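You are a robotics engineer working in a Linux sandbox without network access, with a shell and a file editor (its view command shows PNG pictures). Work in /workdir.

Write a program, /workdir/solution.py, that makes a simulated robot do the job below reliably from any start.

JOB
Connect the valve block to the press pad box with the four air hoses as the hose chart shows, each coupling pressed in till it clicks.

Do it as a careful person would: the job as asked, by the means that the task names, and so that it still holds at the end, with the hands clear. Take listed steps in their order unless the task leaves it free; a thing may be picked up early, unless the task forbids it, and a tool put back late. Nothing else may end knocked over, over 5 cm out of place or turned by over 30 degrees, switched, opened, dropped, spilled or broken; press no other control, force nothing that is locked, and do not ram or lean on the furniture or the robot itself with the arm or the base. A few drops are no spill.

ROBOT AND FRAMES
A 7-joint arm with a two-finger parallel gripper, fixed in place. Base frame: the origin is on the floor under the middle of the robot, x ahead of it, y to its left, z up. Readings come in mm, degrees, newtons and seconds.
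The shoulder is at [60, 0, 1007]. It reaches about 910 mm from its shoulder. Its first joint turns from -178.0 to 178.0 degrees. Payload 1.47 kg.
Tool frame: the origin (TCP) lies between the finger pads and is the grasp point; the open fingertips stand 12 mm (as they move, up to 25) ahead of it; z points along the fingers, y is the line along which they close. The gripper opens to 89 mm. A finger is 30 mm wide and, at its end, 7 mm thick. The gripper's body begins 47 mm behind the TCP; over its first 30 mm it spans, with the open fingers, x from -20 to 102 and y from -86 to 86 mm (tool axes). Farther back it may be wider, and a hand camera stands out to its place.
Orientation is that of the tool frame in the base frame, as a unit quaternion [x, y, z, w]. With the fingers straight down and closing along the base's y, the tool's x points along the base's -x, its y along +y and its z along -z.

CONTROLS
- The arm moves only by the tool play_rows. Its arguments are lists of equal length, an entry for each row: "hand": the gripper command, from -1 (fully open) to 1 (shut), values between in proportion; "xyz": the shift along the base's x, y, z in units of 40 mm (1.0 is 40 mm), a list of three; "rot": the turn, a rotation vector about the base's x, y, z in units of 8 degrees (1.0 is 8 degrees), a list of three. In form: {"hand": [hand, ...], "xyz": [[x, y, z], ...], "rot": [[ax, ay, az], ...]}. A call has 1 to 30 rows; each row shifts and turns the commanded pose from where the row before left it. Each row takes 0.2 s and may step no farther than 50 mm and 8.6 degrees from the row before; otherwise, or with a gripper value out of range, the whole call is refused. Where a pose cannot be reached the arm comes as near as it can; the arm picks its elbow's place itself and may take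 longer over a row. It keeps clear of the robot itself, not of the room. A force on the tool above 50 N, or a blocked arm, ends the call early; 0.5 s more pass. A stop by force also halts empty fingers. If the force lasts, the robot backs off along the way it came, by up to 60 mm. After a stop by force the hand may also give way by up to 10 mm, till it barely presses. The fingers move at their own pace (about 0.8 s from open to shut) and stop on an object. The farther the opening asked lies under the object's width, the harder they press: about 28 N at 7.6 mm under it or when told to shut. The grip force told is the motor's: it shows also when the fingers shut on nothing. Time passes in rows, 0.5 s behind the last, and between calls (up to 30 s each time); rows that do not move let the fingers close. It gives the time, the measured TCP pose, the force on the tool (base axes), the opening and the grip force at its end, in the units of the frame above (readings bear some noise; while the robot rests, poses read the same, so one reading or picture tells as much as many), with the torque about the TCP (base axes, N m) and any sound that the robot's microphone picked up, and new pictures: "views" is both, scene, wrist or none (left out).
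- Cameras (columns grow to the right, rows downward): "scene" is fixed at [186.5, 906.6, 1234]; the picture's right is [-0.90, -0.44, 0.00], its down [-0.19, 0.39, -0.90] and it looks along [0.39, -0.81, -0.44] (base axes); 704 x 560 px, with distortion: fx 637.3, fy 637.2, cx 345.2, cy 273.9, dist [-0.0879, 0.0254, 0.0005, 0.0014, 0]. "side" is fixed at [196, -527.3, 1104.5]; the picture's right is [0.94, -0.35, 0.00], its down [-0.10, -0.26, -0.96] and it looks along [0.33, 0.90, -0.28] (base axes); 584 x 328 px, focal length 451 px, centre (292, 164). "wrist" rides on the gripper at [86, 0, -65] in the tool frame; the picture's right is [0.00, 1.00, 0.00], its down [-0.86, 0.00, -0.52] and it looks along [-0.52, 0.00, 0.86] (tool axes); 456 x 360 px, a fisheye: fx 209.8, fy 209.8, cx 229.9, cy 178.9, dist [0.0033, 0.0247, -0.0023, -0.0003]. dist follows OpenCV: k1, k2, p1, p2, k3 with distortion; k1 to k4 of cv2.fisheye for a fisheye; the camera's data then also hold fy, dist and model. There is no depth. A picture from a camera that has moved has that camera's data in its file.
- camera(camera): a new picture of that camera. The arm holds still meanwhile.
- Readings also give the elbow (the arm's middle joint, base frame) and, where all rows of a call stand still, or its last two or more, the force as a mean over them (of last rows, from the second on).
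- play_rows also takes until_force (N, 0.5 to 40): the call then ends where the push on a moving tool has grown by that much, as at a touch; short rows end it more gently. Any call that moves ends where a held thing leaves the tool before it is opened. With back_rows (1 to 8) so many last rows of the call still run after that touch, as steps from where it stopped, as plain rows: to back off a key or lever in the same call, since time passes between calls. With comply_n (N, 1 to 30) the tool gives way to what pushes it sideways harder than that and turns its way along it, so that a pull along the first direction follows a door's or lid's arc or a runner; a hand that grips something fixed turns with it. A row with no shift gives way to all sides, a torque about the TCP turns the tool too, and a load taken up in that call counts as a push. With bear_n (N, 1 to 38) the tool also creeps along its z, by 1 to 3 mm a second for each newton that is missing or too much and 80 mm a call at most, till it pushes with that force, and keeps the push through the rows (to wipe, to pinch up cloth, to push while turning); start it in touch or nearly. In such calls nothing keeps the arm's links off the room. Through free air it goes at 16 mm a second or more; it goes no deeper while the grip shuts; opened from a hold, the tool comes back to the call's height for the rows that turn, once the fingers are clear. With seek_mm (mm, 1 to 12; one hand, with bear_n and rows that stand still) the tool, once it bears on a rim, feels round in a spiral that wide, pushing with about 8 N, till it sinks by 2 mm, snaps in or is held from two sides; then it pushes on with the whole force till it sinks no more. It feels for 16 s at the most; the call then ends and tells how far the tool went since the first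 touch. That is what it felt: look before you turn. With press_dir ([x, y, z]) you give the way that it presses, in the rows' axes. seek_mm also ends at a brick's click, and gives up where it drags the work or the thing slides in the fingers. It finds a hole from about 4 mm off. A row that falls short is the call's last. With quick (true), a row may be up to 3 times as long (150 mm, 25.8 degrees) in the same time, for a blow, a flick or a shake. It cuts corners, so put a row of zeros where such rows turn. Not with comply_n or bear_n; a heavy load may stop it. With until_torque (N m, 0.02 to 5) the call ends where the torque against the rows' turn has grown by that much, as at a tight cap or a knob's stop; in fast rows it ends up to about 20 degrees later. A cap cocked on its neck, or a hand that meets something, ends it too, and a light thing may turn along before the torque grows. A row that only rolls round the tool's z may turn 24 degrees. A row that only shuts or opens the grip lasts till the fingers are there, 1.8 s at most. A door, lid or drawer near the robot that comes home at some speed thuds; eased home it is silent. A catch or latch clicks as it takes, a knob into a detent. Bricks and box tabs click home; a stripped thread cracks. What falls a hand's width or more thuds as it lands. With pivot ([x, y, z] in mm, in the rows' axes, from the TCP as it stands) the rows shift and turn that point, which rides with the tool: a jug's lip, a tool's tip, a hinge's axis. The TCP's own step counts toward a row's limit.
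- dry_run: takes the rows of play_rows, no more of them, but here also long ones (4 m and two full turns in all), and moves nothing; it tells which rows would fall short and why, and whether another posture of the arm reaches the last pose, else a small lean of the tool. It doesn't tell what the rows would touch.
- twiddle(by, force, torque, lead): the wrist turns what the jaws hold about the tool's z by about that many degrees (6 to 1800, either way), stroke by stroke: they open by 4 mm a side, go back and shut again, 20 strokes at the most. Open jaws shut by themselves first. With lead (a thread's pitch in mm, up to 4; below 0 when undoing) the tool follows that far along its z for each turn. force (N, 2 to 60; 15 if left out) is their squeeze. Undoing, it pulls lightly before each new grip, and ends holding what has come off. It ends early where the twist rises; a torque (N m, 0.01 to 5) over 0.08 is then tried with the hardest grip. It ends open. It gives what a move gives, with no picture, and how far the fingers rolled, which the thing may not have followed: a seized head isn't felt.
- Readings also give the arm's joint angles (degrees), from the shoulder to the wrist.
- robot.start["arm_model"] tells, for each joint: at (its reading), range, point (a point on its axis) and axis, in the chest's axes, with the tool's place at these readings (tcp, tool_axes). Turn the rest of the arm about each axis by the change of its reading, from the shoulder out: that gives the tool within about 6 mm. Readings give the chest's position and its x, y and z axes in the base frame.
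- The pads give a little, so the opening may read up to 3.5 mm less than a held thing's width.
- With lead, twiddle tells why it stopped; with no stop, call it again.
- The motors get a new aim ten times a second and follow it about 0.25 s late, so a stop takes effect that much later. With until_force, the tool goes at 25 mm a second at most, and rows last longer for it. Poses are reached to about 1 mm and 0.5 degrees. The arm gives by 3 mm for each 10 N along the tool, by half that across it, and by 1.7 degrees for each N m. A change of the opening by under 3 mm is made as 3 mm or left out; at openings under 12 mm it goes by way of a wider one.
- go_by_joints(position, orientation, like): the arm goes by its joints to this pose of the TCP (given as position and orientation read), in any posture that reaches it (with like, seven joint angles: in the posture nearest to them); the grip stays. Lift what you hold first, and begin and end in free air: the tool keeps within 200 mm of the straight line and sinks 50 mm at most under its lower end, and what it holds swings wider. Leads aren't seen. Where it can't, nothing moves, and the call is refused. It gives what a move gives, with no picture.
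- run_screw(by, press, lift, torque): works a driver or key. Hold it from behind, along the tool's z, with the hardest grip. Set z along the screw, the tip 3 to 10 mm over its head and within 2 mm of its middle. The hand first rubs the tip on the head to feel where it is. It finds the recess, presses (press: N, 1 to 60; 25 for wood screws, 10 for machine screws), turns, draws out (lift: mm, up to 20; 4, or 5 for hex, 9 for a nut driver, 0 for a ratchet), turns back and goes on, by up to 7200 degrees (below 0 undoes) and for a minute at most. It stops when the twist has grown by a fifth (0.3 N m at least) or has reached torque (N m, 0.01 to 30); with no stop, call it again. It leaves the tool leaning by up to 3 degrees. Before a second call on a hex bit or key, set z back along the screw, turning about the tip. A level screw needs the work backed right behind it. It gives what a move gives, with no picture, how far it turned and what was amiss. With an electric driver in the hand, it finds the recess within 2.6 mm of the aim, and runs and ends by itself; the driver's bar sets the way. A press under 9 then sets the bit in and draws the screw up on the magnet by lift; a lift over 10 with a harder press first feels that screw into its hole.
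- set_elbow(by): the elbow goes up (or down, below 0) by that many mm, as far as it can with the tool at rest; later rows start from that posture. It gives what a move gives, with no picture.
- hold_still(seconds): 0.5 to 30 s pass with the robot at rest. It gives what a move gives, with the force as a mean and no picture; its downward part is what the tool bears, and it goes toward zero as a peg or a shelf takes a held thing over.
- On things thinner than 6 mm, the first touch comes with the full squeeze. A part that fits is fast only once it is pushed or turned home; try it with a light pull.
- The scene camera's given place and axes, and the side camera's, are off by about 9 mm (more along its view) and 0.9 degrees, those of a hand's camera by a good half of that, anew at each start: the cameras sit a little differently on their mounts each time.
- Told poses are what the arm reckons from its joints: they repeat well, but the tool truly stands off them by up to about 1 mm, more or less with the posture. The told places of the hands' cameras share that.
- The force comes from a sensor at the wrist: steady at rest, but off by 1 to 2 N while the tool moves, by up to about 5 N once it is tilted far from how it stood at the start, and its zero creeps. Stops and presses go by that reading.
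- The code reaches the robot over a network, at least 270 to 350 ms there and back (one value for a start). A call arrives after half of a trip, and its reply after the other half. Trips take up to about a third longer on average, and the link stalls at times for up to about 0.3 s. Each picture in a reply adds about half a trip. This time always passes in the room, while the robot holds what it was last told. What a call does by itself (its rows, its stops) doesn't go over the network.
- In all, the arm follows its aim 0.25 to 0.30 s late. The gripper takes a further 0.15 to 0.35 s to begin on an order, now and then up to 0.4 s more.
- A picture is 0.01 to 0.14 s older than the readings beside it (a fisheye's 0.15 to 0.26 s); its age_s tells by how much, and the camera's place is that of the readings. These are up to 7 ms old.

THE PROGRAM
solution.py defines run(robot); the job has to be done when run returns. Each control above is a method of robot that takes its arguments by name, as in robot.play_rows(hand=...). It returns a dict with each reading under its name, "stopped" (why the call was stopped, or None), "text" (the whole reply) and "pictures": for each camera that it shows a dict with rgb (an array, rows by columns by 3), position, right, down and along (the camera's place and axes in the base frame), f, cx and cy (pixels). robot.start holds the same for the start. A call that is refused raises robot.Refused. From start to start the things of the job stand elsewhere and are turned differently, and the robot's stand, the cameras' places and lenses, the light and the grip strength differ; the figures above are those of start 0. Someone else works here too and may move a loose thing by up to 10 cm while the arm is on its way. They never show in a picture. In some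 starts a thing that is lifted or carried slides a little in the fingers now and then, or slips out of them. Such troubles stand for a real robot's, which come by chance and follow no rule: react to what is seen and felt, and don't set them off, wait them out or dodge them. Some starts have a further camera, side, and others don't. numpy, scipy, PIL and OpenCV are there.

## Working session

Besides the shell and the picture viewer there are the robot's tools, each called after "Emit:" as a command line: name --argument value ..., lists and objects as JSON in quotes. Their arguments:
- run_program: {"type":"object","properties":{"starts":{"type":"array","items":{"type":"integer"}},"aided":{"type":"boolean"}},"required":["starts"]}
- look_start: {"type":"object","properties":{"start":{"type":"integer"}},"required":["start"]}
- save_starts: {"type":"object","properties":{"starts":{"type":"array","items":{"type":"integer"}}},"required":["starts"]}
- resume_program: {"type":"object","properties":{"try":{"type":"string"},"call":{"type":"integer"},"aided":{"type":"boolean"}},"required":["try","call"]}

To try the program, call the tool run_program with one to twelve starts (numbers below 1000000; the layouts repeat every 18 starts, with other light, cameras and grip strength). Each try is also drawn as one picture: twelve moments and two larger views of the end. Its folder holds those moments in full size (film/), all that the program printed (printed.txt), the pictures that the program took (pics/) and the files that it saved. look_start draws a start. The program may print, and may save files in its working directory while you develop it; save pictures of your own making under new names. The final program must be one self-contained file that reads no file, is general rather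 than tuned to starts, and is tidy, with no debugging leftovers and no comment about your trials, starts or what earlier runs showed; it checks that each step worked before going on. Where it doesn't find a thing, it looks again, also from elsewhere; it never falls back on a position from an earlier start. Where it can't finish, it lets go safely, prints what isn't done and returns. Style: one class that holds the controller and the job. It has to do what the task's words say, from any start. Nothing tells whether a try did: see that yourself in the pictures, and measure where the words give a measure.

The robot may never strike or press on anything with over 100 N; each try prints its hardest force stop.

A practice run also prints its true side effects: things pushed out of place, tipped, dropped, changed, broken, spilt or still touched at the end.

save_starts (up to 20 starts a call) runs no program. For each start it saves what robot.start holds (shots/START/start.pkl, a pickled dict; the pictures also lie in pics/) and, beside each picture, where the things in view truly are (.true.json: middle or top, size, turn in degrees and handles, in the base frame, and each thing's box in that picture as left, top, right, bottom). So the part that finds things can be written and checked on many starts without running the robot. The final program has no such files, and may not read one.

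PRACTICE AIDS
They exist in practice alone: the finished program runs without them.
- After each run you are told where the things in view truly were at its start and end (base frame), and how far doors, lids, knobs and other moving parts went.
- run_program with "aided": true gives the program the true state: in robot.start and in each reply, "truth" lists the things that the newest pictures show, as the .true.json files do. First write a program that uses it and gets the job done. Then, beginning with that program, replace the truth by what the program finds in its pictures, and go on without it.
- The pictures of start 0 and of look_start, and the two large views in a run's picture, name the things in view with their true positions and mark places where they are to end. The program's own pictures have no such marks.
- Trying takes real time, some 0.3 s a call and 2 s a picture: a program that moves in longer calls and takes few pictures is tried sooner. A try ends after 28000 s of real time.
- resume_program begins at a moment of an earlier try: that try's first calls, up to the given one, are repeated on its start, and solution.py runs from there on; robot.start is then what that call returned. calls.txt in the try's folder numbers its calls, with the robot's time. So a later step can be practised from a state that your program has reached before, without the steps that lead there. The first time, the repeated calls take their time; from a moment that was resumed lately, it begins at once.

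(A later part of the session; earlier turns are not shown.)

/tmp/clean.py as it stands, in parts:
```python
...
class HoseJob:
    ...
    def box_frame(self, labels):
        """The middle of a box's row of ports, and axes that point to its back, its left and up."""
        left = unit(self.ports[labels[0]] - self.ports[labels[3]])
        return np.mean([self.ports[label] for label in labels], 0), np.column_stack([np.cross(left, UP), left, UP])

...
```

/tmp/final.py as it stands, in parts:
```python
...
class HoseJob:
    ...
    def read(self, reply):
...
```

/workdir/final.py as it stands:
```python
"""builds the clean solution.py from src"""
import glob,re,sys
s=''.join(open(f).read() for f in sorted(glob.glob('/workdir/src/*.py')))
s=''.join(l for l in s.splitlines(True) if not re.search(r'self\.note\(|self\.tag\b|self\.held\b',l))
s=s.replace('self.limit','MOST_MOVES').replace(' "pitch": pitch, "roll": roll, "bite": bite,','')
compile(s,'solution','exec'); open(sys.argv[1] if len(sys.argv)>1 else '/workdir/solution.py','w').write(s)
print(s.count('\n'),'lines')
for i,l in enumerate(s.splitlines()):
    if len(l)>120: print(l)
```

```bash
cd /workdir && cat shots/5003/pics/000_scene.true.json | head -c 1500; echo; python - <<'E'
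import json,glob
from PIL import Image
ims=[]
for s in (5003,77777,424242,999998,31337,650001):
    row=[]
    for cam in ('scene','side'):
        im=Image.open(f'shots/{s}/pics/000_{cam}.png').convert('RGB')
        row.append(im.resize((520,int(520*im.height/im.width))))
    ims.append(row)
W=Image.new('RGB',(520*3,(414+292)*2))
for i,r in enumerate(ims):
    W.paste(r[0],(520*(i%3),706*(i//3))); W.paste(r[1],(520*(i%3),706*(i//3)+414))
W.save('v/hi.png')
E
```

```text
{"time_s": 0.0, "things": [{"name": "red air hose", "centre": [435.0, 198.0, 729.0], "corners": [[461.0, 78.0, 733.0], [456.0, 298.0, 728.0], [407.0, 297.0, 728.0], [417.0, 73.0, 733.0]], "top_z": 733.0, "box": [317, 393, 397, 539]}, {"name": "red coupling", "centre": [419.0, 50.0, 733.0], "size": [16.0, 16.0, 49.0], "yaw": 179.0, "tilt": 90, "foot_top_z": [725.0, 741.0], "box": [373, 373, 386, 397]}, {"name": "red coupling", "centre": [462.0, 55.0, 733.0], "size": [16.0, 16.0, 49.0], "yaw": 167.0, "tilt": 90, "foot_top_z": [725.0, 741.0], "box": [337, 373, 350, 397]}, {"name": "blue air hose", "centre": [411.0, -230.0, 729.0], "corners": [[464.0, -322.0, 728.0], [411.0, -93.0, 733.0], [376.0, -128.0, 733.0], [415.0, -334.0, 728.0]], "top_z": 733.0, "box": [357, 280, 420, 334]}, {"name": "blue coupling", "centre": [383.0, -107.0, 733.0], "size": [16.0, 16.0, 49.0], "yaw": -159.0, "tilt": 90, "foot_top_z": [725.0, 741.0], "box": [398, 324, 415, 342]}, {"name": "blue coupling", "centre": [410.0, -70.0, 733.0], "size": [16.0, 16.0, 49.0], "yaw": 6.0, "tilt": 90, "foot_top_z": [725.0, 741.0], "box": [382, 333, 393, 353]}, {"name": "yellow air hose", "centre": [559.0, 159.0, 729.0], "corners": [[549.0, 32.0, 733.0], [601.0, 252.0, 728.0], [563.0, 269.0, 728.0], [507.0, 47.0, 733.0]], "top_z": 733.0, "box":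 [178, 371, 310, 503]}, {"name": "yellow coupling", "centre": [500.0, 26.0, 733.0], "size": [16.0, 16.0, 49.0], "yaw": 150.0, "tilt": 90, "foot_top_z": [725.0, 741.0], "box": [30
```

View /workdir/v/hi.png

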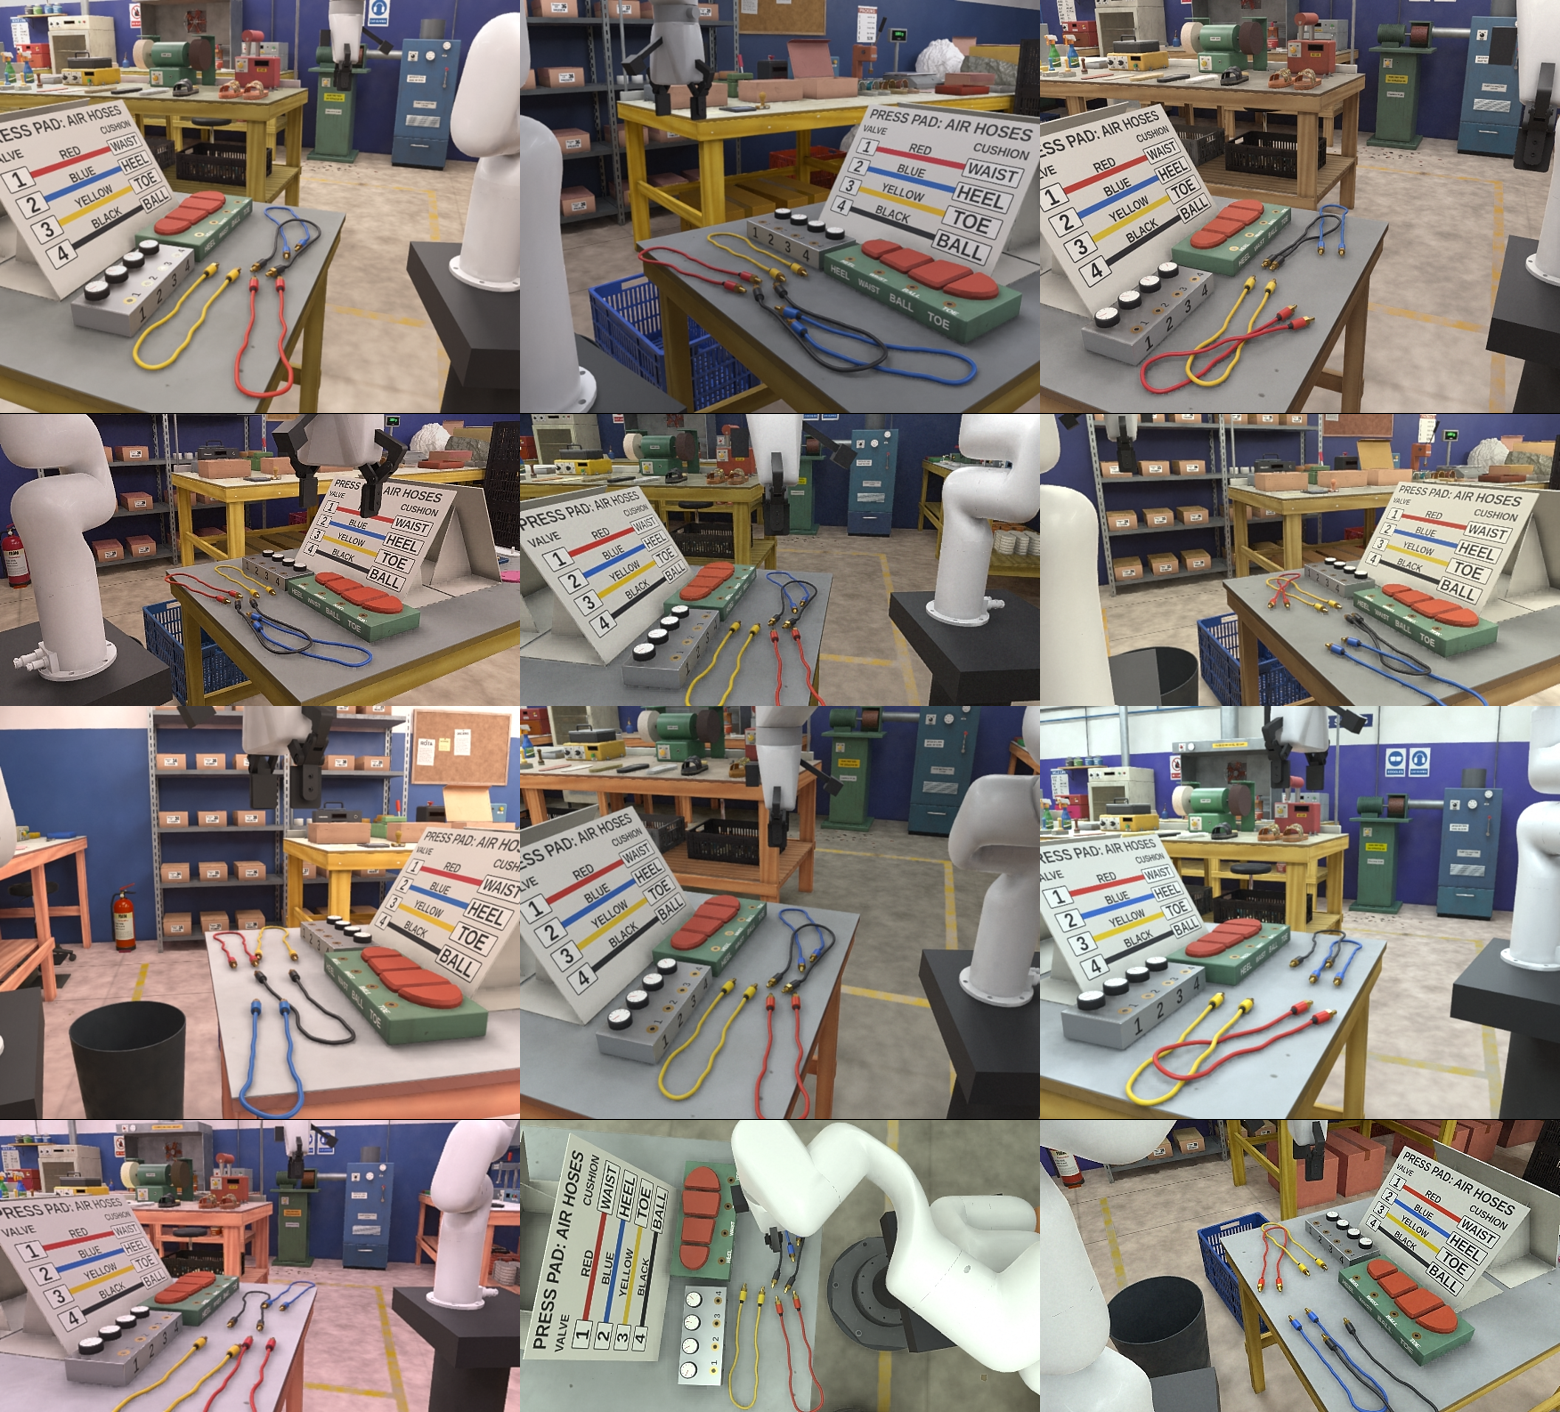

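View /workdir/runs/018_start114/film.png

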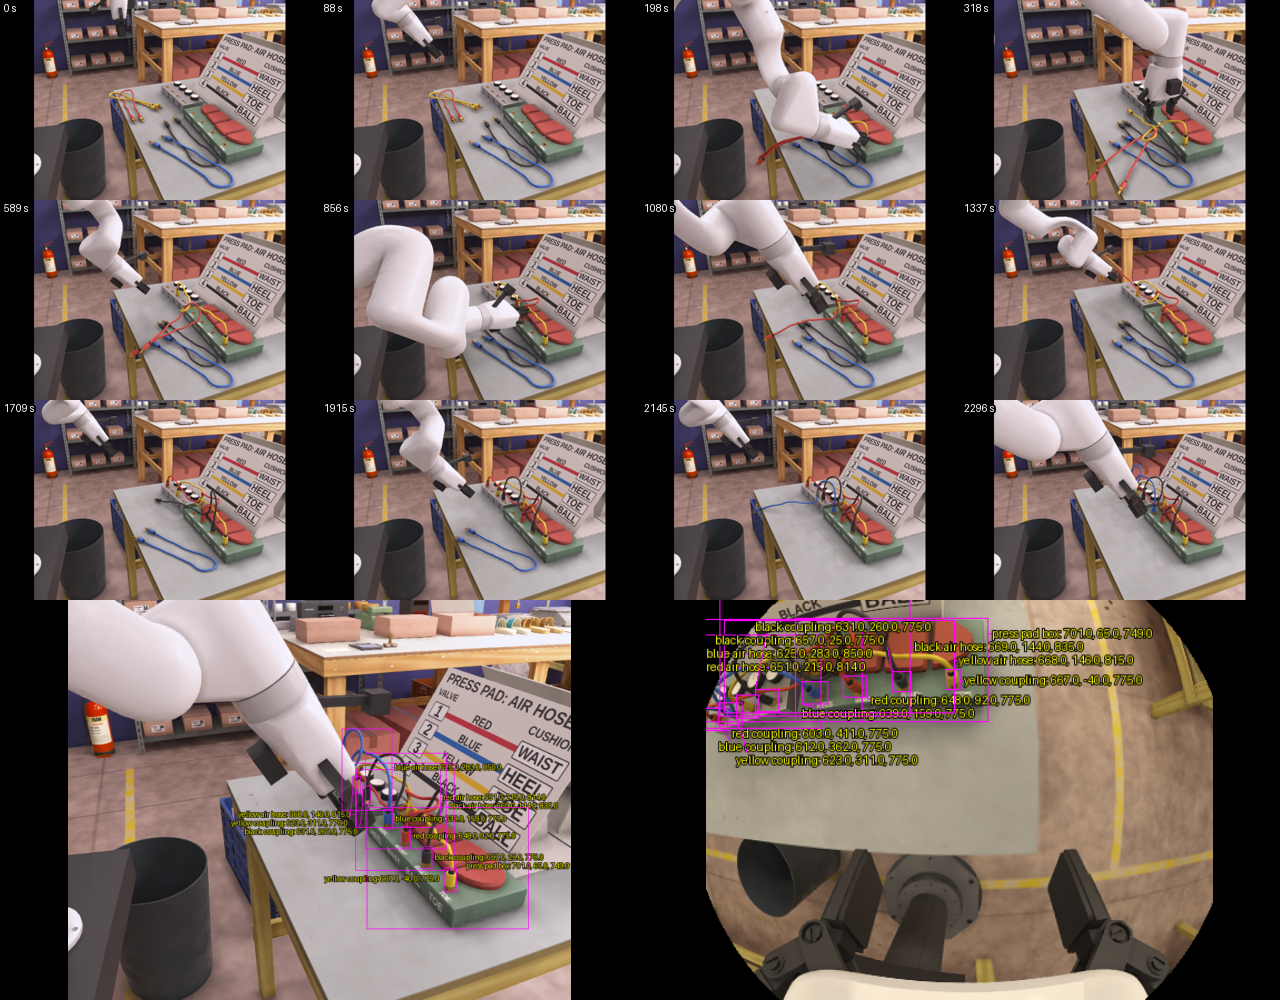

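```bash
cd /workdir && python final.py && (python -m pyflakes solution.py 2>&1 | head); python - <<'E'
import ast,re
s=open('solution.py').read()
t=ast.parse(s)
names=[n.name for n in ast.walk(t) if isinstance(n,ast.FunctionDef)]+re.findall(r'\b[A-Z][A-Z_]{3,}\b',s)
for n in sorted(set(names)):
    if len(re.findall(r'\b'+n+r'\b',s))<2: print('once',n)
for a in sorted(set(re.findall(r'self\.(\w+)',s))):
    loads=[n for n in ast.walk(t) if isinstance(n,ast.Attribute) and n.attr==a and isinstance(n.ctx,ast.Load)]
    if not loads: print('attr never read',a)
for f in ast.walk(t):
    if isinstance(f,ast.FunctionDef):
        st={n.id for n in ast.walk(f) if isinstance(n,ast.Name) and isinstance(n.ctx,ast.Store)}|{a.arg for a in f.args.args}
        ld={n.id for n in ast.walk(f) if isinstance(n,ast.Name) and isinstance(n.ctx,ast.Load)}
        if st-ld-{'_','self'}: print(f.name,st-ld-{'_','self'})
print([k for k in set(re.findall(r'"(\w+)":',s)) if len(re.findall('"'+k+'"',s))<2])
E
grep -n "open(\|truth\|pickle" solution.py
```

```text
1435 lines
python3.13: No module named pyflakes
once MORPH_CLOSE
once MORPH_ELLIPSE
once MORPH_OPEN
once __init__
once run
attr never read reply
follow_box {'axes'}
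pick {'cost'}
['traits']
```

```bash
cd /workdir && grep -n "self.reply\|\"traits\"\|'traits'" src/*.py dev.py | cut -c1-170; python - <<'E'
s=open('final.py').read()
s=s.replace("compile(s,","""for a,b in (('        self.reply = reply\\n',''),(', "traits": traits',''),('cost, gap, shift = self.plan_opening','_, gap, shift = self.plan_opening'),
            ('middle, axes = self.box_frame(labels)\\n        ports =','middle, _ = self.box_frame(labels)\\n        ports =')):
    assert s.count(a)==1,a
    s=s.replace(a,b)
compile(s,""")
open('final.py','w').write(s)
E
python final.py && diff /tmp/clean.py solution.py; time N=450 python mock.py 2>&1 | tail
```

```text
src/10_arm.py:52:        self.reply = reply
src/40_see.py:163:        return {"colour": colour, "seat": seat, "axis": axis, "mark": traits.mean(), "traits": traits}
dev.py:16:        v.update(t=self.reply['t'], joints=self.joints, truth=self.truth, hold=getattr(self, 'held', None), tag=getattr(self, 'tag', ''), ports=dict(self.ports)
dev.py:23:        self.note('scene', len(self.scenes)); self.snapped = self.reply['t']
dev.py:26:        if stopped and 'force' in stopped and self.reply['t'] > getattr(self, 'snapped', -99) + 20: self.snap()
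dev.py:35:        stopped = super().play(shifts, turns, **o); r = self.reply
dev.py:39:        self.notes.append('[%d|%d] ' % (self.reply['t'], len(self.log)) + ' '.join(map(str, a)))
1434 lines
164d163
<         self.reply = reply
497c496
<         middle, axes = self.box_frame(labels)
---
>         middle, _ = self.box_frame(labels)
689c688
<         return {"colour": colour, "seat": seat, "axis": axis, "mark": traits.mean(), "traits": traits}
---
>         return {"colour": colour, "seat": seat, "axis": axis, "mark": traits.mean()}
917c916
<         cost, gap, shift = self.plan_opening(grasp, clutter)
---
>         _, gap, shift = self.plan_opening(grasp, clutter)
mock: enough
real	2m12.910s
user	2m12.180s
sys	0m0.489s
```

Emit:
run_program --starts '[18009,42220,90011,144012,222223,360014,486015,600010,720035,810006,900000,990004]' --aided false

```text
start 18009: the program ran to its end; ended at 1595 s after 636 calls; force stops 0; side effects: none; picture: runs/020_start18009/film.png
truly, at the start (base frame, mm): red air hose middle [361.0, 437.0, 729.0]; red coupling middle [414.0, 304.0, 733.0], turned -79.0 degrees; red coupling middle [435.0, 313.0, 731.0], turned 18.0 degrees; blue air hose middle [555.0, -24.0, 727.0]; blue coupling middle [464.0, 96.0, 731.0], turned -155.0 degrees; blue coupling middle [503.0, 111.0, 731.0], turned 38.0 degrees; yellow air hose middle [482.0, 466.0, 727.0]; yellow coupling middle [514.0, 324.0, 731.0], turned -169.0 degrees; yellow coupling middle [550.0, 334.0, 731.0], turned -173.0 degrees; black air hose middle [578.0, 115.0, 727.0]; black coupling middle [500.0, 239.0, 731.0], turned 173.0 degrees; black coupling middle [540.0, 257.0, 731.0], turned -171.0 degrees; press pad box middle [700.0, 176.0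, 749.0], turned -75.0 degrees
truly, at the end (base frame, mm): red air hose middle [623.0, 356.0, 864.0]; red coupling middle [583.0, 511.0, 775.0], turned 0.0 degrees; red coupling middle [644.0, 197.0, 775.0], turned 19.0 degrees; blue air hose middle [605.0, 360.0, 914.0]; blue coupling middle [627.0, 262.0, 775.0], turned 28.0 degrees; blue coupling middle [594.0, 460.0, 775.0], turned 27.0 degrees; yellow air hose middle [664.0, 239.0, 886.0]; yellow coupling middle [606.0, 409.0, 775.0], turned 138.0 degrees; yellow coupling middle [679.0, 65.0, 775.0], turned -160.0 degrees; black air hose middle [673.0, 254.0, 903.0]; black coupling middle [662.0, 131.0, 775.0], turned 62.0 degrees; black coupling middle [618.0, 358.0, 775.0], turned 21.0 degrees; valve block middle [629.0, 442.0, 750.0], turned -77.0 degrees
All four hoses are connected, and each coupling has clicked.

start 42220: the program ran to its end; ended at 1459 s after 588 calls; force stops 0; side effects: none; picture: runs/020_start42220/film.png
truly, at the start (base frame, mm): red air hose middle [517.0, 332.0, 725.0]; red coupling middle [464.0, 194.0, 732.0], turned 153.0 degrees; red coupling middle [545.0, 181.0, 731.0], turned -178.0 degrees; blue air hose middle [476.0, -87.0, 727.0]; blue coupling middle [478.0, 60.0, 731.0], turned 70.0 degrees; blue coupling middle [521.0, 55.0, 731.0], turned -5.0 degrees; yellow air hose middle [617.0, 329.0, 728.0]; yellow coupling middle [627.0, 191.0, 731.0], turned -9.0 degrees; yellow coupling middle [568.0, 185.0, 731.0], turned -9.0 degrees; black air hose middle [501.0, -208.0, 728.0]; black coupling middle [589.0, -93.0, 732.0], turned -158.0 degrees; black coupling middle [571.0, -83.0, 731.0], turned -14.0 degrees; press pad box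 middle [677.0, -93.0, 749.0], turned -105.0 degrees
truly, at the end (base frame, mm): red air hose middle [705.0, 106.0, 893.0]; red coupling middle [754.0, 266.0, 775.0], turned 157.0 degrees; red coupling middle [639.0, -47.0, 775.0], turned 163.0 degrees; blue air hose middle [743.0, 100.0, 900.0]; blue coupling middle [657.0, 19.0, 775.0], turned -13.0 degrees; blue coupling middle [739.0, 216.0, 775.0], turned -4.0 degrees; yellow air hose middle [676.0, -12.0, 856.0]; yellow coupling middle [604.0, -179.0, 776.0], turned 175.0 degrees; yellow coupling middle [723.0, 165.0, 775.0], turned 166.0 degrees; black air hose middle [690.0, -15.0, 878.0]; black coupling middle [707.0, 115.0, 775.0], turned -65.0 degrees; black coupling middle [621.0, -113.0, 775.0], turned -10.0 degrees; press pad box middle [677.0, -93.0, 749.0], turned -105.0 degrees
All four hoses are connected, and each coupling has clicked.

start 90011: the program ran to its end; ended at 1396 s after 580 calls; force stops 0; side effects: none; picture: runs/020_start90011/film.png
truly, at the start (base frame, mm): red air hose middle [537.0, 409.0, 730.0]; red coupling middle [444.0, 282.0, 734.0], turned 103.0 degrees; red coupling middle [585.0, 252.0, 734.0], turned 175.0 degrees; blue air hose middle [454.0, -110.0, 729.0]; blue coupling middle [438.0, 38.0, 734.0], turned 6.0 degrees; blue coupling middle [482.0, 36.0, 734.0], turned 1.0 degrees; yellow air hose middle [517.0, 312.0, 730.0]; yellow coupling middle [463.0, 172.0, 734.0], turned 152.0 degrees; yellow coupling middle [535.0, 161.0, 734.0], turned 155.0 degrees; black air hose middle [554.0, -38.0, 730.0]; black coupling middle [541.0, 109.0, 734.0], turned 138.0 degrees; black coupling middle [585.0, 106.0, 734.0], turned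 164.0 degrees
truly, at the end (base frame, mm): red air hose middle [671.0, 239.0, 896.0]; red coupling middle [685.0, 408.0, 778.0], turned 171.0 degrees; red coupling middle [640.0, 71.0, 779.0], turned 178.0 degrees; blue air hose middle [695.0, 226.0, 866.0]; blue coupling middle [649.0, 139.0, 778.0], turned 65.0 degrees; blue coupling middle [678.0, 354.0, 778.0], turned 8.0 degrees; yellow air hose middle [678.0, 115.0, 882.0]; yellow coupling middle [671.0, 301.0, 778.0], turned 127.0 degrees; yellow coupling middle [621.0, -67.0, 778.0], turned 175.0 degrees; black air hose middle [704.0, 128.0, 894.0]; black coupling middle [631.0, 2.0, 778.0], turned 46.0 degrees; black coupling middle [664.0, 249.0, 778.0], turned 3.0 degrees; press pad box middle [684.0, 29.0, 752.0], turned -98.0 degrees
All four hoses are connected, and each coupling has clicked.

start 144012: the program ran to its end; ended at 1409 s after 579 calls; force stops 0; side effects: none; picture: runs/020_start144012/film.png
truly, at the start (base frame, mm): red air hose middle [545.0, 428.0, 741.0]; red coupling middle [449.0, 307.0, 743.0], turned -24.0 degrees; red coupling middle [488.0, 304.0, 743.0], turned 150.0 degrees; blue air hose middle [471.0, -98.0, 740.0]; blue coupling middle [476.0, 52.0, 743.0], turned 167.0 degrees; blue coupling middle [500.0, 43.0, 743.0], turned -132.0 degrees; yellow air hose middle [560.0, 446.0, 743.0]; yellow coupling middle [558.0, 303.0, 743.0], turned -172.0 degrees; yellow coupling middle [605.0, 306.0, 743.0], turned -169.0 degrees; black air hose middle [546.0, -9.0, 739.0]; black coupling middle [563.0, 138.0, 743.0], turned 125.0 degrees; black coupling middle [606.0, 126.0, 743.0], turned 149.0 degrees; press pad box middle [710.0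, 52.0, 761.0], turned -93.0 degrees
truly, at the end (base frame, mm): red air hose middle [698.0, 254.0, 901.0]; red coupling middle [696.0, 421.0, 787.0], turned -144.0 degrees; red coupling middle [663.0, 90.0, 788.0], turned -124.0 degrees; blue air hose middle [673.0, 263.0, 926.0]; blue coupling middle [666.0, 158.0, 787.0], turned 6.0 degrees; blue coupling middle [687.0, 369.0, 787.0], turned 2.0 degrees; yellow air hose middle [677.0, 120.0, 871.0]; yellow coupling middle [655.0, -48.0, 788.0], turned 7.0 degrees; yellow coupling middle [678.0, 316.0, 787.0], turned 98.0 degrees; black air hose middle [719.0, 141.0, 905.0]; black coupling middle [660.0, 21.0, 788.0], turned 57.0 degrees; black coupling middle [670.0, 263.0, 788.0], turned 3.0 degrees; valve block middle [713.0, 338.0, 762.0], turned -100.0 degrees
All four hoses are connected, and each coupling has clicked.

start 222223: the program ran to its end; ended at 1411 s after 572 calls; force stops 0; side effects: none; picture: runs/020_start222223/film.png
truly, at the start (base frame, mm): red air hose middle [537.0, 421.0, 734.0]; red coupling middle [464.0, 290.0, 736.0], turned 161.0 degrees; red coupling middle [541.0, 273.0, 736.0], turned 175.0 degrees; blue air hose middle [528.0, -105.0, 731.0]; blue coupling middle [488.0, 36.0, 736.0], turned 78.0 degrees; blue coupling middle [509.0, 41.0, 736.0], turned 18.0 degrees; yellow air hose middle [584.0, 389.0, 734.0]; yellow coupling middle [586.0, 242.0, 736.0], turned 2.0 degrees; yellow coupling middle [622.0, 247.0, 736.0], turned 9.0 degrees; black air hose middle [597.0, -32.0, 732.0]; black coupling middle [574.0, 114.0, 736.0], turned 32.0 degrees; black coupling middle [617.0, 114.0, 736.0], turned 157.0 degrees; press pad box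 middle [726.0, 75.0, 753.0], turned -87.0 degrees
truly, at the end (base frame, mm): red air hose middle [700.0, 263.0, 882.0]; red coupling middle [697.0, 444.0, 779.0], turned 140.0 degrees; red coupling middle [676.0, 107.0, 779.0], turned 132.0 degrees; blue air hose middle [739.0, 280.0, 897.0]; blue coupling middle [673.0, 175.0, 779.0], turned 51.0 degrees; blue coupling middle [690.0, 392.0, 779.0], turned -1.0 degrees; yellow air hose middle [713.0, 170.0, 873.0]; yellow coupling middle [682.0, 340.0, 779.0], turned -170.0 degrees; yellow coupling middle [682.0, -29.0, 779.0], turned -52.0 degrees; black air hose middle [737.0, 168.0, 886.0]; black coupling middle [679.0, 39.0, 779.0], turned 62.0 degrees; black coupling middle [674.0, 288.0, 779.0], turned -2.0 degrees; valve block middle [715.0, 362.0, 754.0], turned -99.0 degrees
All four hoses are connected, and each coupling has clicked.

start 360014: the program ran to its end; ended at 1589 s after 648 calls; force stops 0; side effects: none; picture: runs/020_start360014/film.png
truly, at the start (base frame, mm): red air hose middle [604.0, 288.0, 734.0]; red coupling middle [556.0, 150.0, 738.0], turned 123.0 degrees; red coupling middle [600.0, 142.0, 738.0], turned 134.0 degrees; blue air hose middle [459.0, -195.0, 734.0]; blue coupling middle [488.0, -49.0, 738.0], turned -18.0 degrees; blue coupling middle [536.0, -71.0, 738.0], turned 6.0 degrees; yellow air hose middle [629.0, 191.0, 736.0]; yellow coupling middle [596.0, 46.0, 738.0], turned -178.0 degrees; yellow coupling middle [638.0, 59.0, 738.0], turned -179.0 degrees; black air hose middle [574.0, -217.0, 734.0]; black coupling middle [558.0, -67.0, 738.0], turned -126.0 degrees; black coupling middle [646.0, -84.0, 738.0], turned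 141.0 degrees; press pad box middle [725.0, -124.0, 755.0], turned -100.0 degrees; valve block middle [780.0, 152.0, 756.0], turned -112.0 degrees
truly, at the end (base frame, mm): red air hose middle [764.0, 58.0, 892.0]; red coupling middle [781.0, 232.0, 780.0], turned 139.0 degrees; red coupling middle [685.0, -83.0, 780.0], turned 171.0 degrees; blue air hose middle [765.0, 52.0, 865.0]; blue coupling middle [696.0, -19.0, 780.0], turned 40.0 degrees; blue coupling middle [762.0, 185.0, 781.0], turned -6.0 degrees; yellow air hose middle [743.0, -36.0, 879.0]; yellow coupling middle [744.0, 139.0, 780.0], turned -80.0 degrees; yellow coupling middle [662.0, -211.0, 780.0], turned 173.0 degrees; black air hose middle [755.0, -28.0, 878.0]; black coupling middle [673.0, -147.0, 781.0], turned -2.0 degrees; black coupling middle [726.0, 92.0, 780.0], turned -58.0 degrees; valve block middle [780.0, 152.0, 756.0], turned -112.0 degrees
All four hoses are connected, and each coupling has clicked.

start 486015: the program ran to its end; ended at 3391 s after 1299 calls; force stops 0; side effects: none; picture: runs/020_start486015/film.png
truly, at the start (base frame, mm): red air hose middle [406.0, 488.0, 742.0]; red coupling middle [391.0, 339.0, 746.0], turned 13.0 degrees; red coupling middle [455.0, 347.0, 746.0], turned 129.0 degrees; blue air hose middle [533.0, 142.0, 758.0]; blue coupling middle [405.0, 204.0, 746.0], turned 62.0 degrees; blue coupling middle [414.0, 231.0, 746.0], turned 53.0 degrees; yellow air hose middle [451.0, 551.0, 744.0]; yellow coupling middle [477.0, 405.0, 746.0], turned 8.0 degrees; yellow coupling middle [496.0, 417.0, 746.0], turned -1.0 degrees; black air hose middle [560.0, 183.0, 744.0]; black coupling middle [496.0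, 315.0, 746.0], turned 18.0 degrees; black coupling middle [539.0, 329.0, 746.0], turned 18.0 degrees; press pad box middle [662.0, 224.0, 763.0], turned -76.0 degrees
truly, at the end (base frame, mm): red air hose middle [561.0, 411.0, 907.0]; red coupling middle [518.0, 575.0, 790.0], turned -156.0 degrees; red coupling middle [606.0, 246.0, 790.0], turned -157.0 degrees; blue air hose middle [575.0, 356.0, 849.0]; blue coupling middle [590.0, 312.0, 790.0], turned -50.0 degrees; blue coupling middle [533.0, 524.0, 789.0], turned -94.0 degrees; yellow air hose middle [591.0, 297.0, 865.0]; yellow coupling middle [548.0, 474.0, 789.0], turned 76.0 degrees; yellow coupling middle [639.0, 114.0, 790.0], turned 49.0 degrees; black air hose middle [582.0, 280.0, 862.0]; black coupling middle [623.0, 180.0, 790.0], turned 18.0 degrees; black coupling middle [563.0, 423.0, 790.0], turned -7.0 degrees; press pad box middle [662.0, 224.0, 763.0], turned -76.0 degrees
All four hoses are connected, and each coupling has clicked.

start 600010: the program ran to its end; ended at 1934 s after 727 calls; force stops 0; side effects: none; picture: runs/020_start600010/film.png
truly, at the start (base frame, mm): red air hose middle [476.0, 351.0, 733.0]; red coupling middle [506.0, 206.0, 742.0], turned -154.0 degrees; red coupling middle [547.0, 222.0, 742.0], turned -159.0 degrees; blue air hose middle [542.0, -181.0, 738.0]; blue coupling middle [483.0, -41.0, 742.0], turned -173.0 degrees; blue coupling middle [524.0, -36.0, 742.0], turned -33.0 degrees; yellow air hose middle [593.0, 307.0, 737.0]; yellow coupling middle [609.0, 165.0, 742.0], turned -174.0 degrees; yellow coupling middle [647.0, 165.0, 742.0], turned -174.0 degrees; black air hose middle [592.0, -98.0,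 741.0]; black coupling middle [582.0, 48.0, 741.0], turned -4.0 degrees; black coupling middle [607.0, 48.0, 741.0], turned 1.0 degrees
truly, at the end (base frame, mm): red air hose middle [691.0, 155.0, 906.0]; red coupling middle [702.0, 323.0, 786.0], turned 164.0 degrees; red coupling middle [668.0, -9.0, 786.0], turned 160.0 degrees; blue air hose middle [725.0, 148.0, 900.0]; blue coupling middle [675.0, 60.0, 786.0], turned 48.0 degrees; blue coupling middle [704.0, 270.0, 786.0], turned -48.0 degrees; yellow air hose middle [703.0, 35.0, 894.0]; yellow coupling middle [707.0, 216.0, 786.0], turned 124.0 degrees; yellow coupling middle [653.0, -148.0, 786.0], turned 177.0 degrees; black air hose middle [736.0, 34.0, 903.0]; black coupling middle [660.0, -79.0, 786.0], turned 57.0 degrees; black coupling middle [709.0, 162.0, 786.0], turned -5.0 degrees; press pad box middle [713.0, -50.0, 760.0], turned -96.0 degrees
All four hoses are connected, and each coupling has clicked.

start 720035: the program ran to its end; ended at 1497 s after 596 calls; force stops 0; side effects: none; picture: runs/020_start720035/film.png
truly, at the start (base frame, mm): red air hose middle [435.0, 198.0, 729.0]; red coupling middle [419.0, 50.0, 733.0], turned 179.0 degrees; red coupling middle [462.0, 55.0, 733.0], turned 167.0 degrees; blue air hose middle [411.0, -230.0, 729.0]; blue coupling middle [383.0, -107.0, 733.0], turned -159.0 degrees; blue coupling middle [410.0, -70.0, 733.0], turned 6.0 degrees; yellow air hose middle [559.0, 159.0, 729.0]; yellow coupling middle [500.0, 26.0, 733.0], turned 150.0 degrees; yellow coupling middle [541.0, 11.0, 733.0], turned 132.0 degrees; black air hose middle [396.0, -138.0, 732.0]; black coupling middle [428.0, 7.0, 734.0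], turned -18.0 degrees; black coupling middle [459.0, -12.0, 733.0], turned -27.0 degrees; press pad box middle [600.0, -180.0, 750.0], turned -104.0 degrees; valve block middle [645.0, 93.0, 751.0], turned -101.0 degrees; hose chart middle [803.0, -93.0, 858.0], turned -104.0 degrees
truly, at the end (base frame, mm): red air hose middle [608.0, 3.0, 897.0]; red coupling middle [631.0, 176.0, 776.0], turned 102.0 degrees; red coupling middle [562.0, -135.0, 776.0], turned 164.0 degrees; blue air hose middle [623.0, 6.0, 903.0]; blue coupling middle [578.0, -70.0, 776.0], turned 49.0 degrees; blue coupling middle [620.0, 124.0, 776.0], turned 1.0 degrees; yellow air hose middle [583.0, -83.0, 880.0]; yellow coupling middle [610.0, 73.0, 776.0], turned 177.0 degrees; yellow coupling middle [527.0, -266.0, 777.0], turned -179.0 degrees; black air hose middle [591.0, -59.0, 906.0]; black coupling middle [545.0, -201.0, 776.0], turned -29.0 degrees; black coupling middle [600.0, 22.0, 776.0], turned -3.0 degrees; valve block middle [645.0, 93.0, 751.0], turned -101.0 degrees
All four hoses are connected, and each coupling has clicked.

start 810006: the program ran to its end; ended at 2105 s after 816 calls; force stops 0; side effects: none; picture: runs/020_start810006/film.png
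truly, at the start (base frame, mm): red air hose middle [416.0, 357.0, 734.0]; red coupling middle [415.0, 212.0, 732.0], turned -171.0 degrees; red coupling middle [446.0, 214.0, 732.0], turned -160.0 degrees; blue air hose middle [571.0, -64.0, 730.0]; blue coupling middle [467.0, 46.0, 732.0], turned 40.0 degrees; blue coupling middle [514.0, 69.0, 732.0], turned -33.0 degrees; yellow air hose middle [420.0, 391.0, 731.0]; yellow coupling middle [513.0, 280.0, 734.0], turned -81.0 degrees; yellow coupling middle [529.0, 297.0, 732.0], turned -123.0 degrees; black air hose middle [585.0, 20.0, 728.0]; black coupling middle [534.0, 154.0, 732.0], turned 14.0 degrees; black coupling middle [579.0, 171.0, 732.0], turned -177.0 degrees
truly, at the end (base frame, mm): red air hose middle [643.0, 215.0, 858.0]; red coupling middle [649.0, 92.0, 775.0], turned -85.0 degrees; red coupling middle [603.0, 412.0, 775.0], turned 12.0 degrees; blue air hose middle [645.0, 279.0, 906.0]; blue coupling middle [640.0, 159.0, 775.0], turned 33.0 degrees; blue coupling middle [613.0, 362.0, 775.0], turned 19.0 degrees; yellow air hose middle [650.0, 143.0, 852.0]; yellow coupling middle [667.0, -40.0, 775.0], turned 25.0 degrees; yellow coupling middle [623.0, 311.0, 775.0], turned -40.0 degrees; black air hose middle [702.0, 161.0, 863.0]; black coupling middle [658.0, 26.0, 775.0], turned 56.0 degrees; black coupling middle [632.0, 260.0, 775.0], turned 15.0 degrees; valve block middle [647.0, 342.0, 750.0], turned -79.0 degrees
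All four hoses are connected, and each coupling has clicked.

start 900000: the program ran to its end; ended at 1557 s after 610 calls; force stops 0; side effects: none; picture: runs/020_start900000/film.png
truly, at the start (base frame, mm): red air hose middle [509.0, 481.0, 740.0]; red coupling middle [432.0, 359.0, 738.0], turned -26.0 degrees; red coupling middle [466.0, 345.0, 739.0], turned -23.0 degrees; blue air hose middle [543.0, -34.0, 735.0]; blue coupling middle [469.0, 95.0, 738.0], turned 35.0 degrees; blue coupling middle [509.0, 108.0, 739.0], turned -55.0 degrees; yellow air hose middle [516.0, 431.0, 735.0]; yellow coupling middle [528.0, 286.0, 738.0], turned -169.0 degrees; yellow coupling middle [567.0, 292.0, 738.0], turned -168.0 degrees; black air hose middle [557.0, 62.0, 739.0]; black coupling middle [559.0, 206.0, 739.0], turned -77.0 degrees; black coupling middle [578.0, 205.0, 738.0], turned 177.0 degrees; press pad box middle [690.0, 146.0, 755.0], turned -85.0 degrees
truly, at the end (base frame, mm): red air hose middle [625.0, 353.0, 890.0]; red coupling middle [640.0, 175.0, 781.0], turned -123.0 degrees; red coupling middle [612.0, 518.0, 781.0], turned -22.0 degrees; blue air hose middle [629.0, 355.0, 916.0]; blue coupling middle [634.0, 241.0, 781.0], turned 15.0 degrees; blue coupling middle [618.0, 468.0, 781.0], turned 30.0 degrees; yellow air hose middle [662.0, 230.0, 884.0]; yellow coupling middle [624.0, 416.0, 781.0], turned 142.0 degrees; yellow coupling middle [652.0, 43.0, 781.0], turned -173.0 degrees; black air hose middle [696.0, 236.0, 889.0]; black coupling middle [646.0, 109.0, 781.0], turned 67.0 degrees; black coupling middle [630.0, 366.0, 781.0], turned 1.0 degrees; press pad box middle [690.0, 146.0,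 755.0], turned -85.0 degrees
All four hoses are connected, and each coupling has clicked.

start 990004: the program ran to its end; ended at 1482 s after 575 calls; force stops 0; side effects: none; picture: runs/020_start990004/film.png
truly, at the start (base frame, mm): red air hose middle [452.0, 394.0, 729.0]; red coupling middle [476.0, 247.0, 732.0], turned -50.0 degrees; red coupling middle [516.0, 264.0, 732.0], turned 21.0 degrees; blue air hose middle [539.0, -113.0, 730.0]; blue coupling middle [460.0, 9.0, 732.0], turned 21.0 degrees; blue coupling middle [489.0, 26.0, 732.0], turned 6.0 degrees; yellow air hose middle [443.0, 304.0, 726.0]; yellow coupling middle [499.0, 168.0, 732.0], turned -145.0 degrees; yellow coupling middle [537.0, 190.0, 731.0], turned -149.0 degrees; black air hose middle [578.0, -63.0, 727.0]; black coupling middle [550.0, 73.0, 732.0], turned -10.0 degrees; black coupling middle [584.0, 89.0, 732.0], turned 177.0 degrees; valve block middle [689.0, 311.0, 750.0], turned -85.0 degrees
truly, at the end (base frame, mm): red air hose middle [684.0, 220.0, 886.0]; red coupling middle [669.0, 55.0, 775.0], turned 59.0 degrees; red coupling middle [652.0, 385.0, 775.0], turned 22.0 degrees; blue air hose middle [711.0, 190.0, 828.0]; blue coupling middle [665.0, 122.0, 775.0], turned 8.0 degrees; blue coupling middle [656.0, 334.0, 775.0], turned 3.0 degrees; yellow air hose middle [700.0, 101.0, 880.0]; yellow coupling middle [661.0, 282.0, 775.0], turned 142.0 degrees; yellow coupling middle [678.0, -79.0, 775.0], turned 176.0 degrees; black air hose middle [719.0, 117.0, 894.0]; black coupling middle [674.0, -12.0, 775.0], turned 59.0 degrees; black coupling middle [666.0, 231.0, 775.0], turned 9.0 degrees; valve block middle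 [689.0, 311.0, 750.0], turned -85.0 degrees
All four hoses are connected, and each coupling has clicked.
```

```bash
cd /workdir && ls runs | tail -14; head -c 900 runs/020_start18009/calls.txt; echo; for d in runs/020_*; do echo "$d: $(cat $d/printed.txt | tr '\n' '|' | cut -c1-200)"; grep -i -E "thud|left the tool|blocked|refus|crack|fell|knock" $d/calls.txt | cut -c1-220; done; cmp solution.py runs/020_start18009/solution.py && echo same
python - <<'E'
import glob
from PIL import Image, ImageDraw
ds=sorted(glob.glob('runs/020_*'),key=lambda d:int(d.split('start')[1]))
W=Image.new('RGB',(500*4,398*3))
for i,d in enumerate(ds):
    im=Image.open(sorted(glob.glob(d+'/film/*.png'))[-1]).convert('RGB').resize((500,398))
    ImageDraw.Draw(im).text((5,5),d.split('start')[1],fill='yellow')
    W.paste(im,(500*(i%4),398*(i//4)))
W.save('v/ends20.png')
E
```

```text
018_start116
018_start123
020_start144012
020_start18009
020_start222223
020_start360014
020_start42220
020_start486015
020_start600010
020_start720035
020_start810006
020_start900000
020_start90011
020_start990004
1 2.5 s go_by_joints
2 3.8 s hold_still
3 4.1 s camera
4 6.8 s go_by_joints
5 8.1 s hold_still
6 8.4 s camera
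7 10.6 s go_by_joints
8 11.9 s hold_still
9 12.2 s camera
10 14.8 s go_by_joints
11 16.1 s hold_still
12 16.4 s camera
13 18.6 s go_by_joints
14 20.1 s go_by_joints
15 22.2 s go_by_joints
16 27.4 s go_by_joints
17 28.7 s hold_still
18 29.0 s camera
19 36.2 s go_by_joints
20 39.0 s go_by_joints
21 42.7 s go_by_joints
22 44.0 s hold_still
23 44.3 s camera
24 45.8 s play_rows
25 55.5 s play_rows
26 58.7 s go_by_joints
27 60.0 s hold_still
28 60.4 s camera
29 62.3 s go_by_joints
30 63.6 s hold_still
31 63.9 s camera
32 66.2 s go_by_joints
33 67.5 s hold_still
34 67.8 s camera
35 69.7 s go_by_joints
36 71.0 s hold_still
37 71.3 s camera
38 84.3 s play_rows
39 88.5 s go_by_joints
40 95.1 s play_rows
41 96.4 s hold_still
42 96.7 s camera
43 102.2 s play_rows
44 103.5 s hold_still
45 103
runs/020_start144012: All four hoses are connected, and each coupling has clicked.|
runs/020_start18009: All four hoses are connected, and each coupling has clicked.|
runs/020_start222223: All four hoses are connected, and each coupling has clicked.|
runs/020_start360014: All four hoses are connected, and each coupling has clicked.|
runs/020_start42220: All four hoses are connected, and each coupling has clicked.|
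runs/020_start486015: All four hoses are connected, and each coupling has clicked.|
runs/020_start600010: All four hoses are connected, and each coupling has clicked.|
runs/020_start720035: All four hoses are connected, and each coupling has clicked.|
runs/020_start810006: All four hoses are connected, and each coupling has clicked.|
runs/020_start900000: All four hoses are connected, and each coupling has clicked.|
runs/020_start90011: All four hoses are connected, and each coupling has clicked.|
runs/020_start990004: All four hoses are connected, and each coupling has clicked.|
same
```

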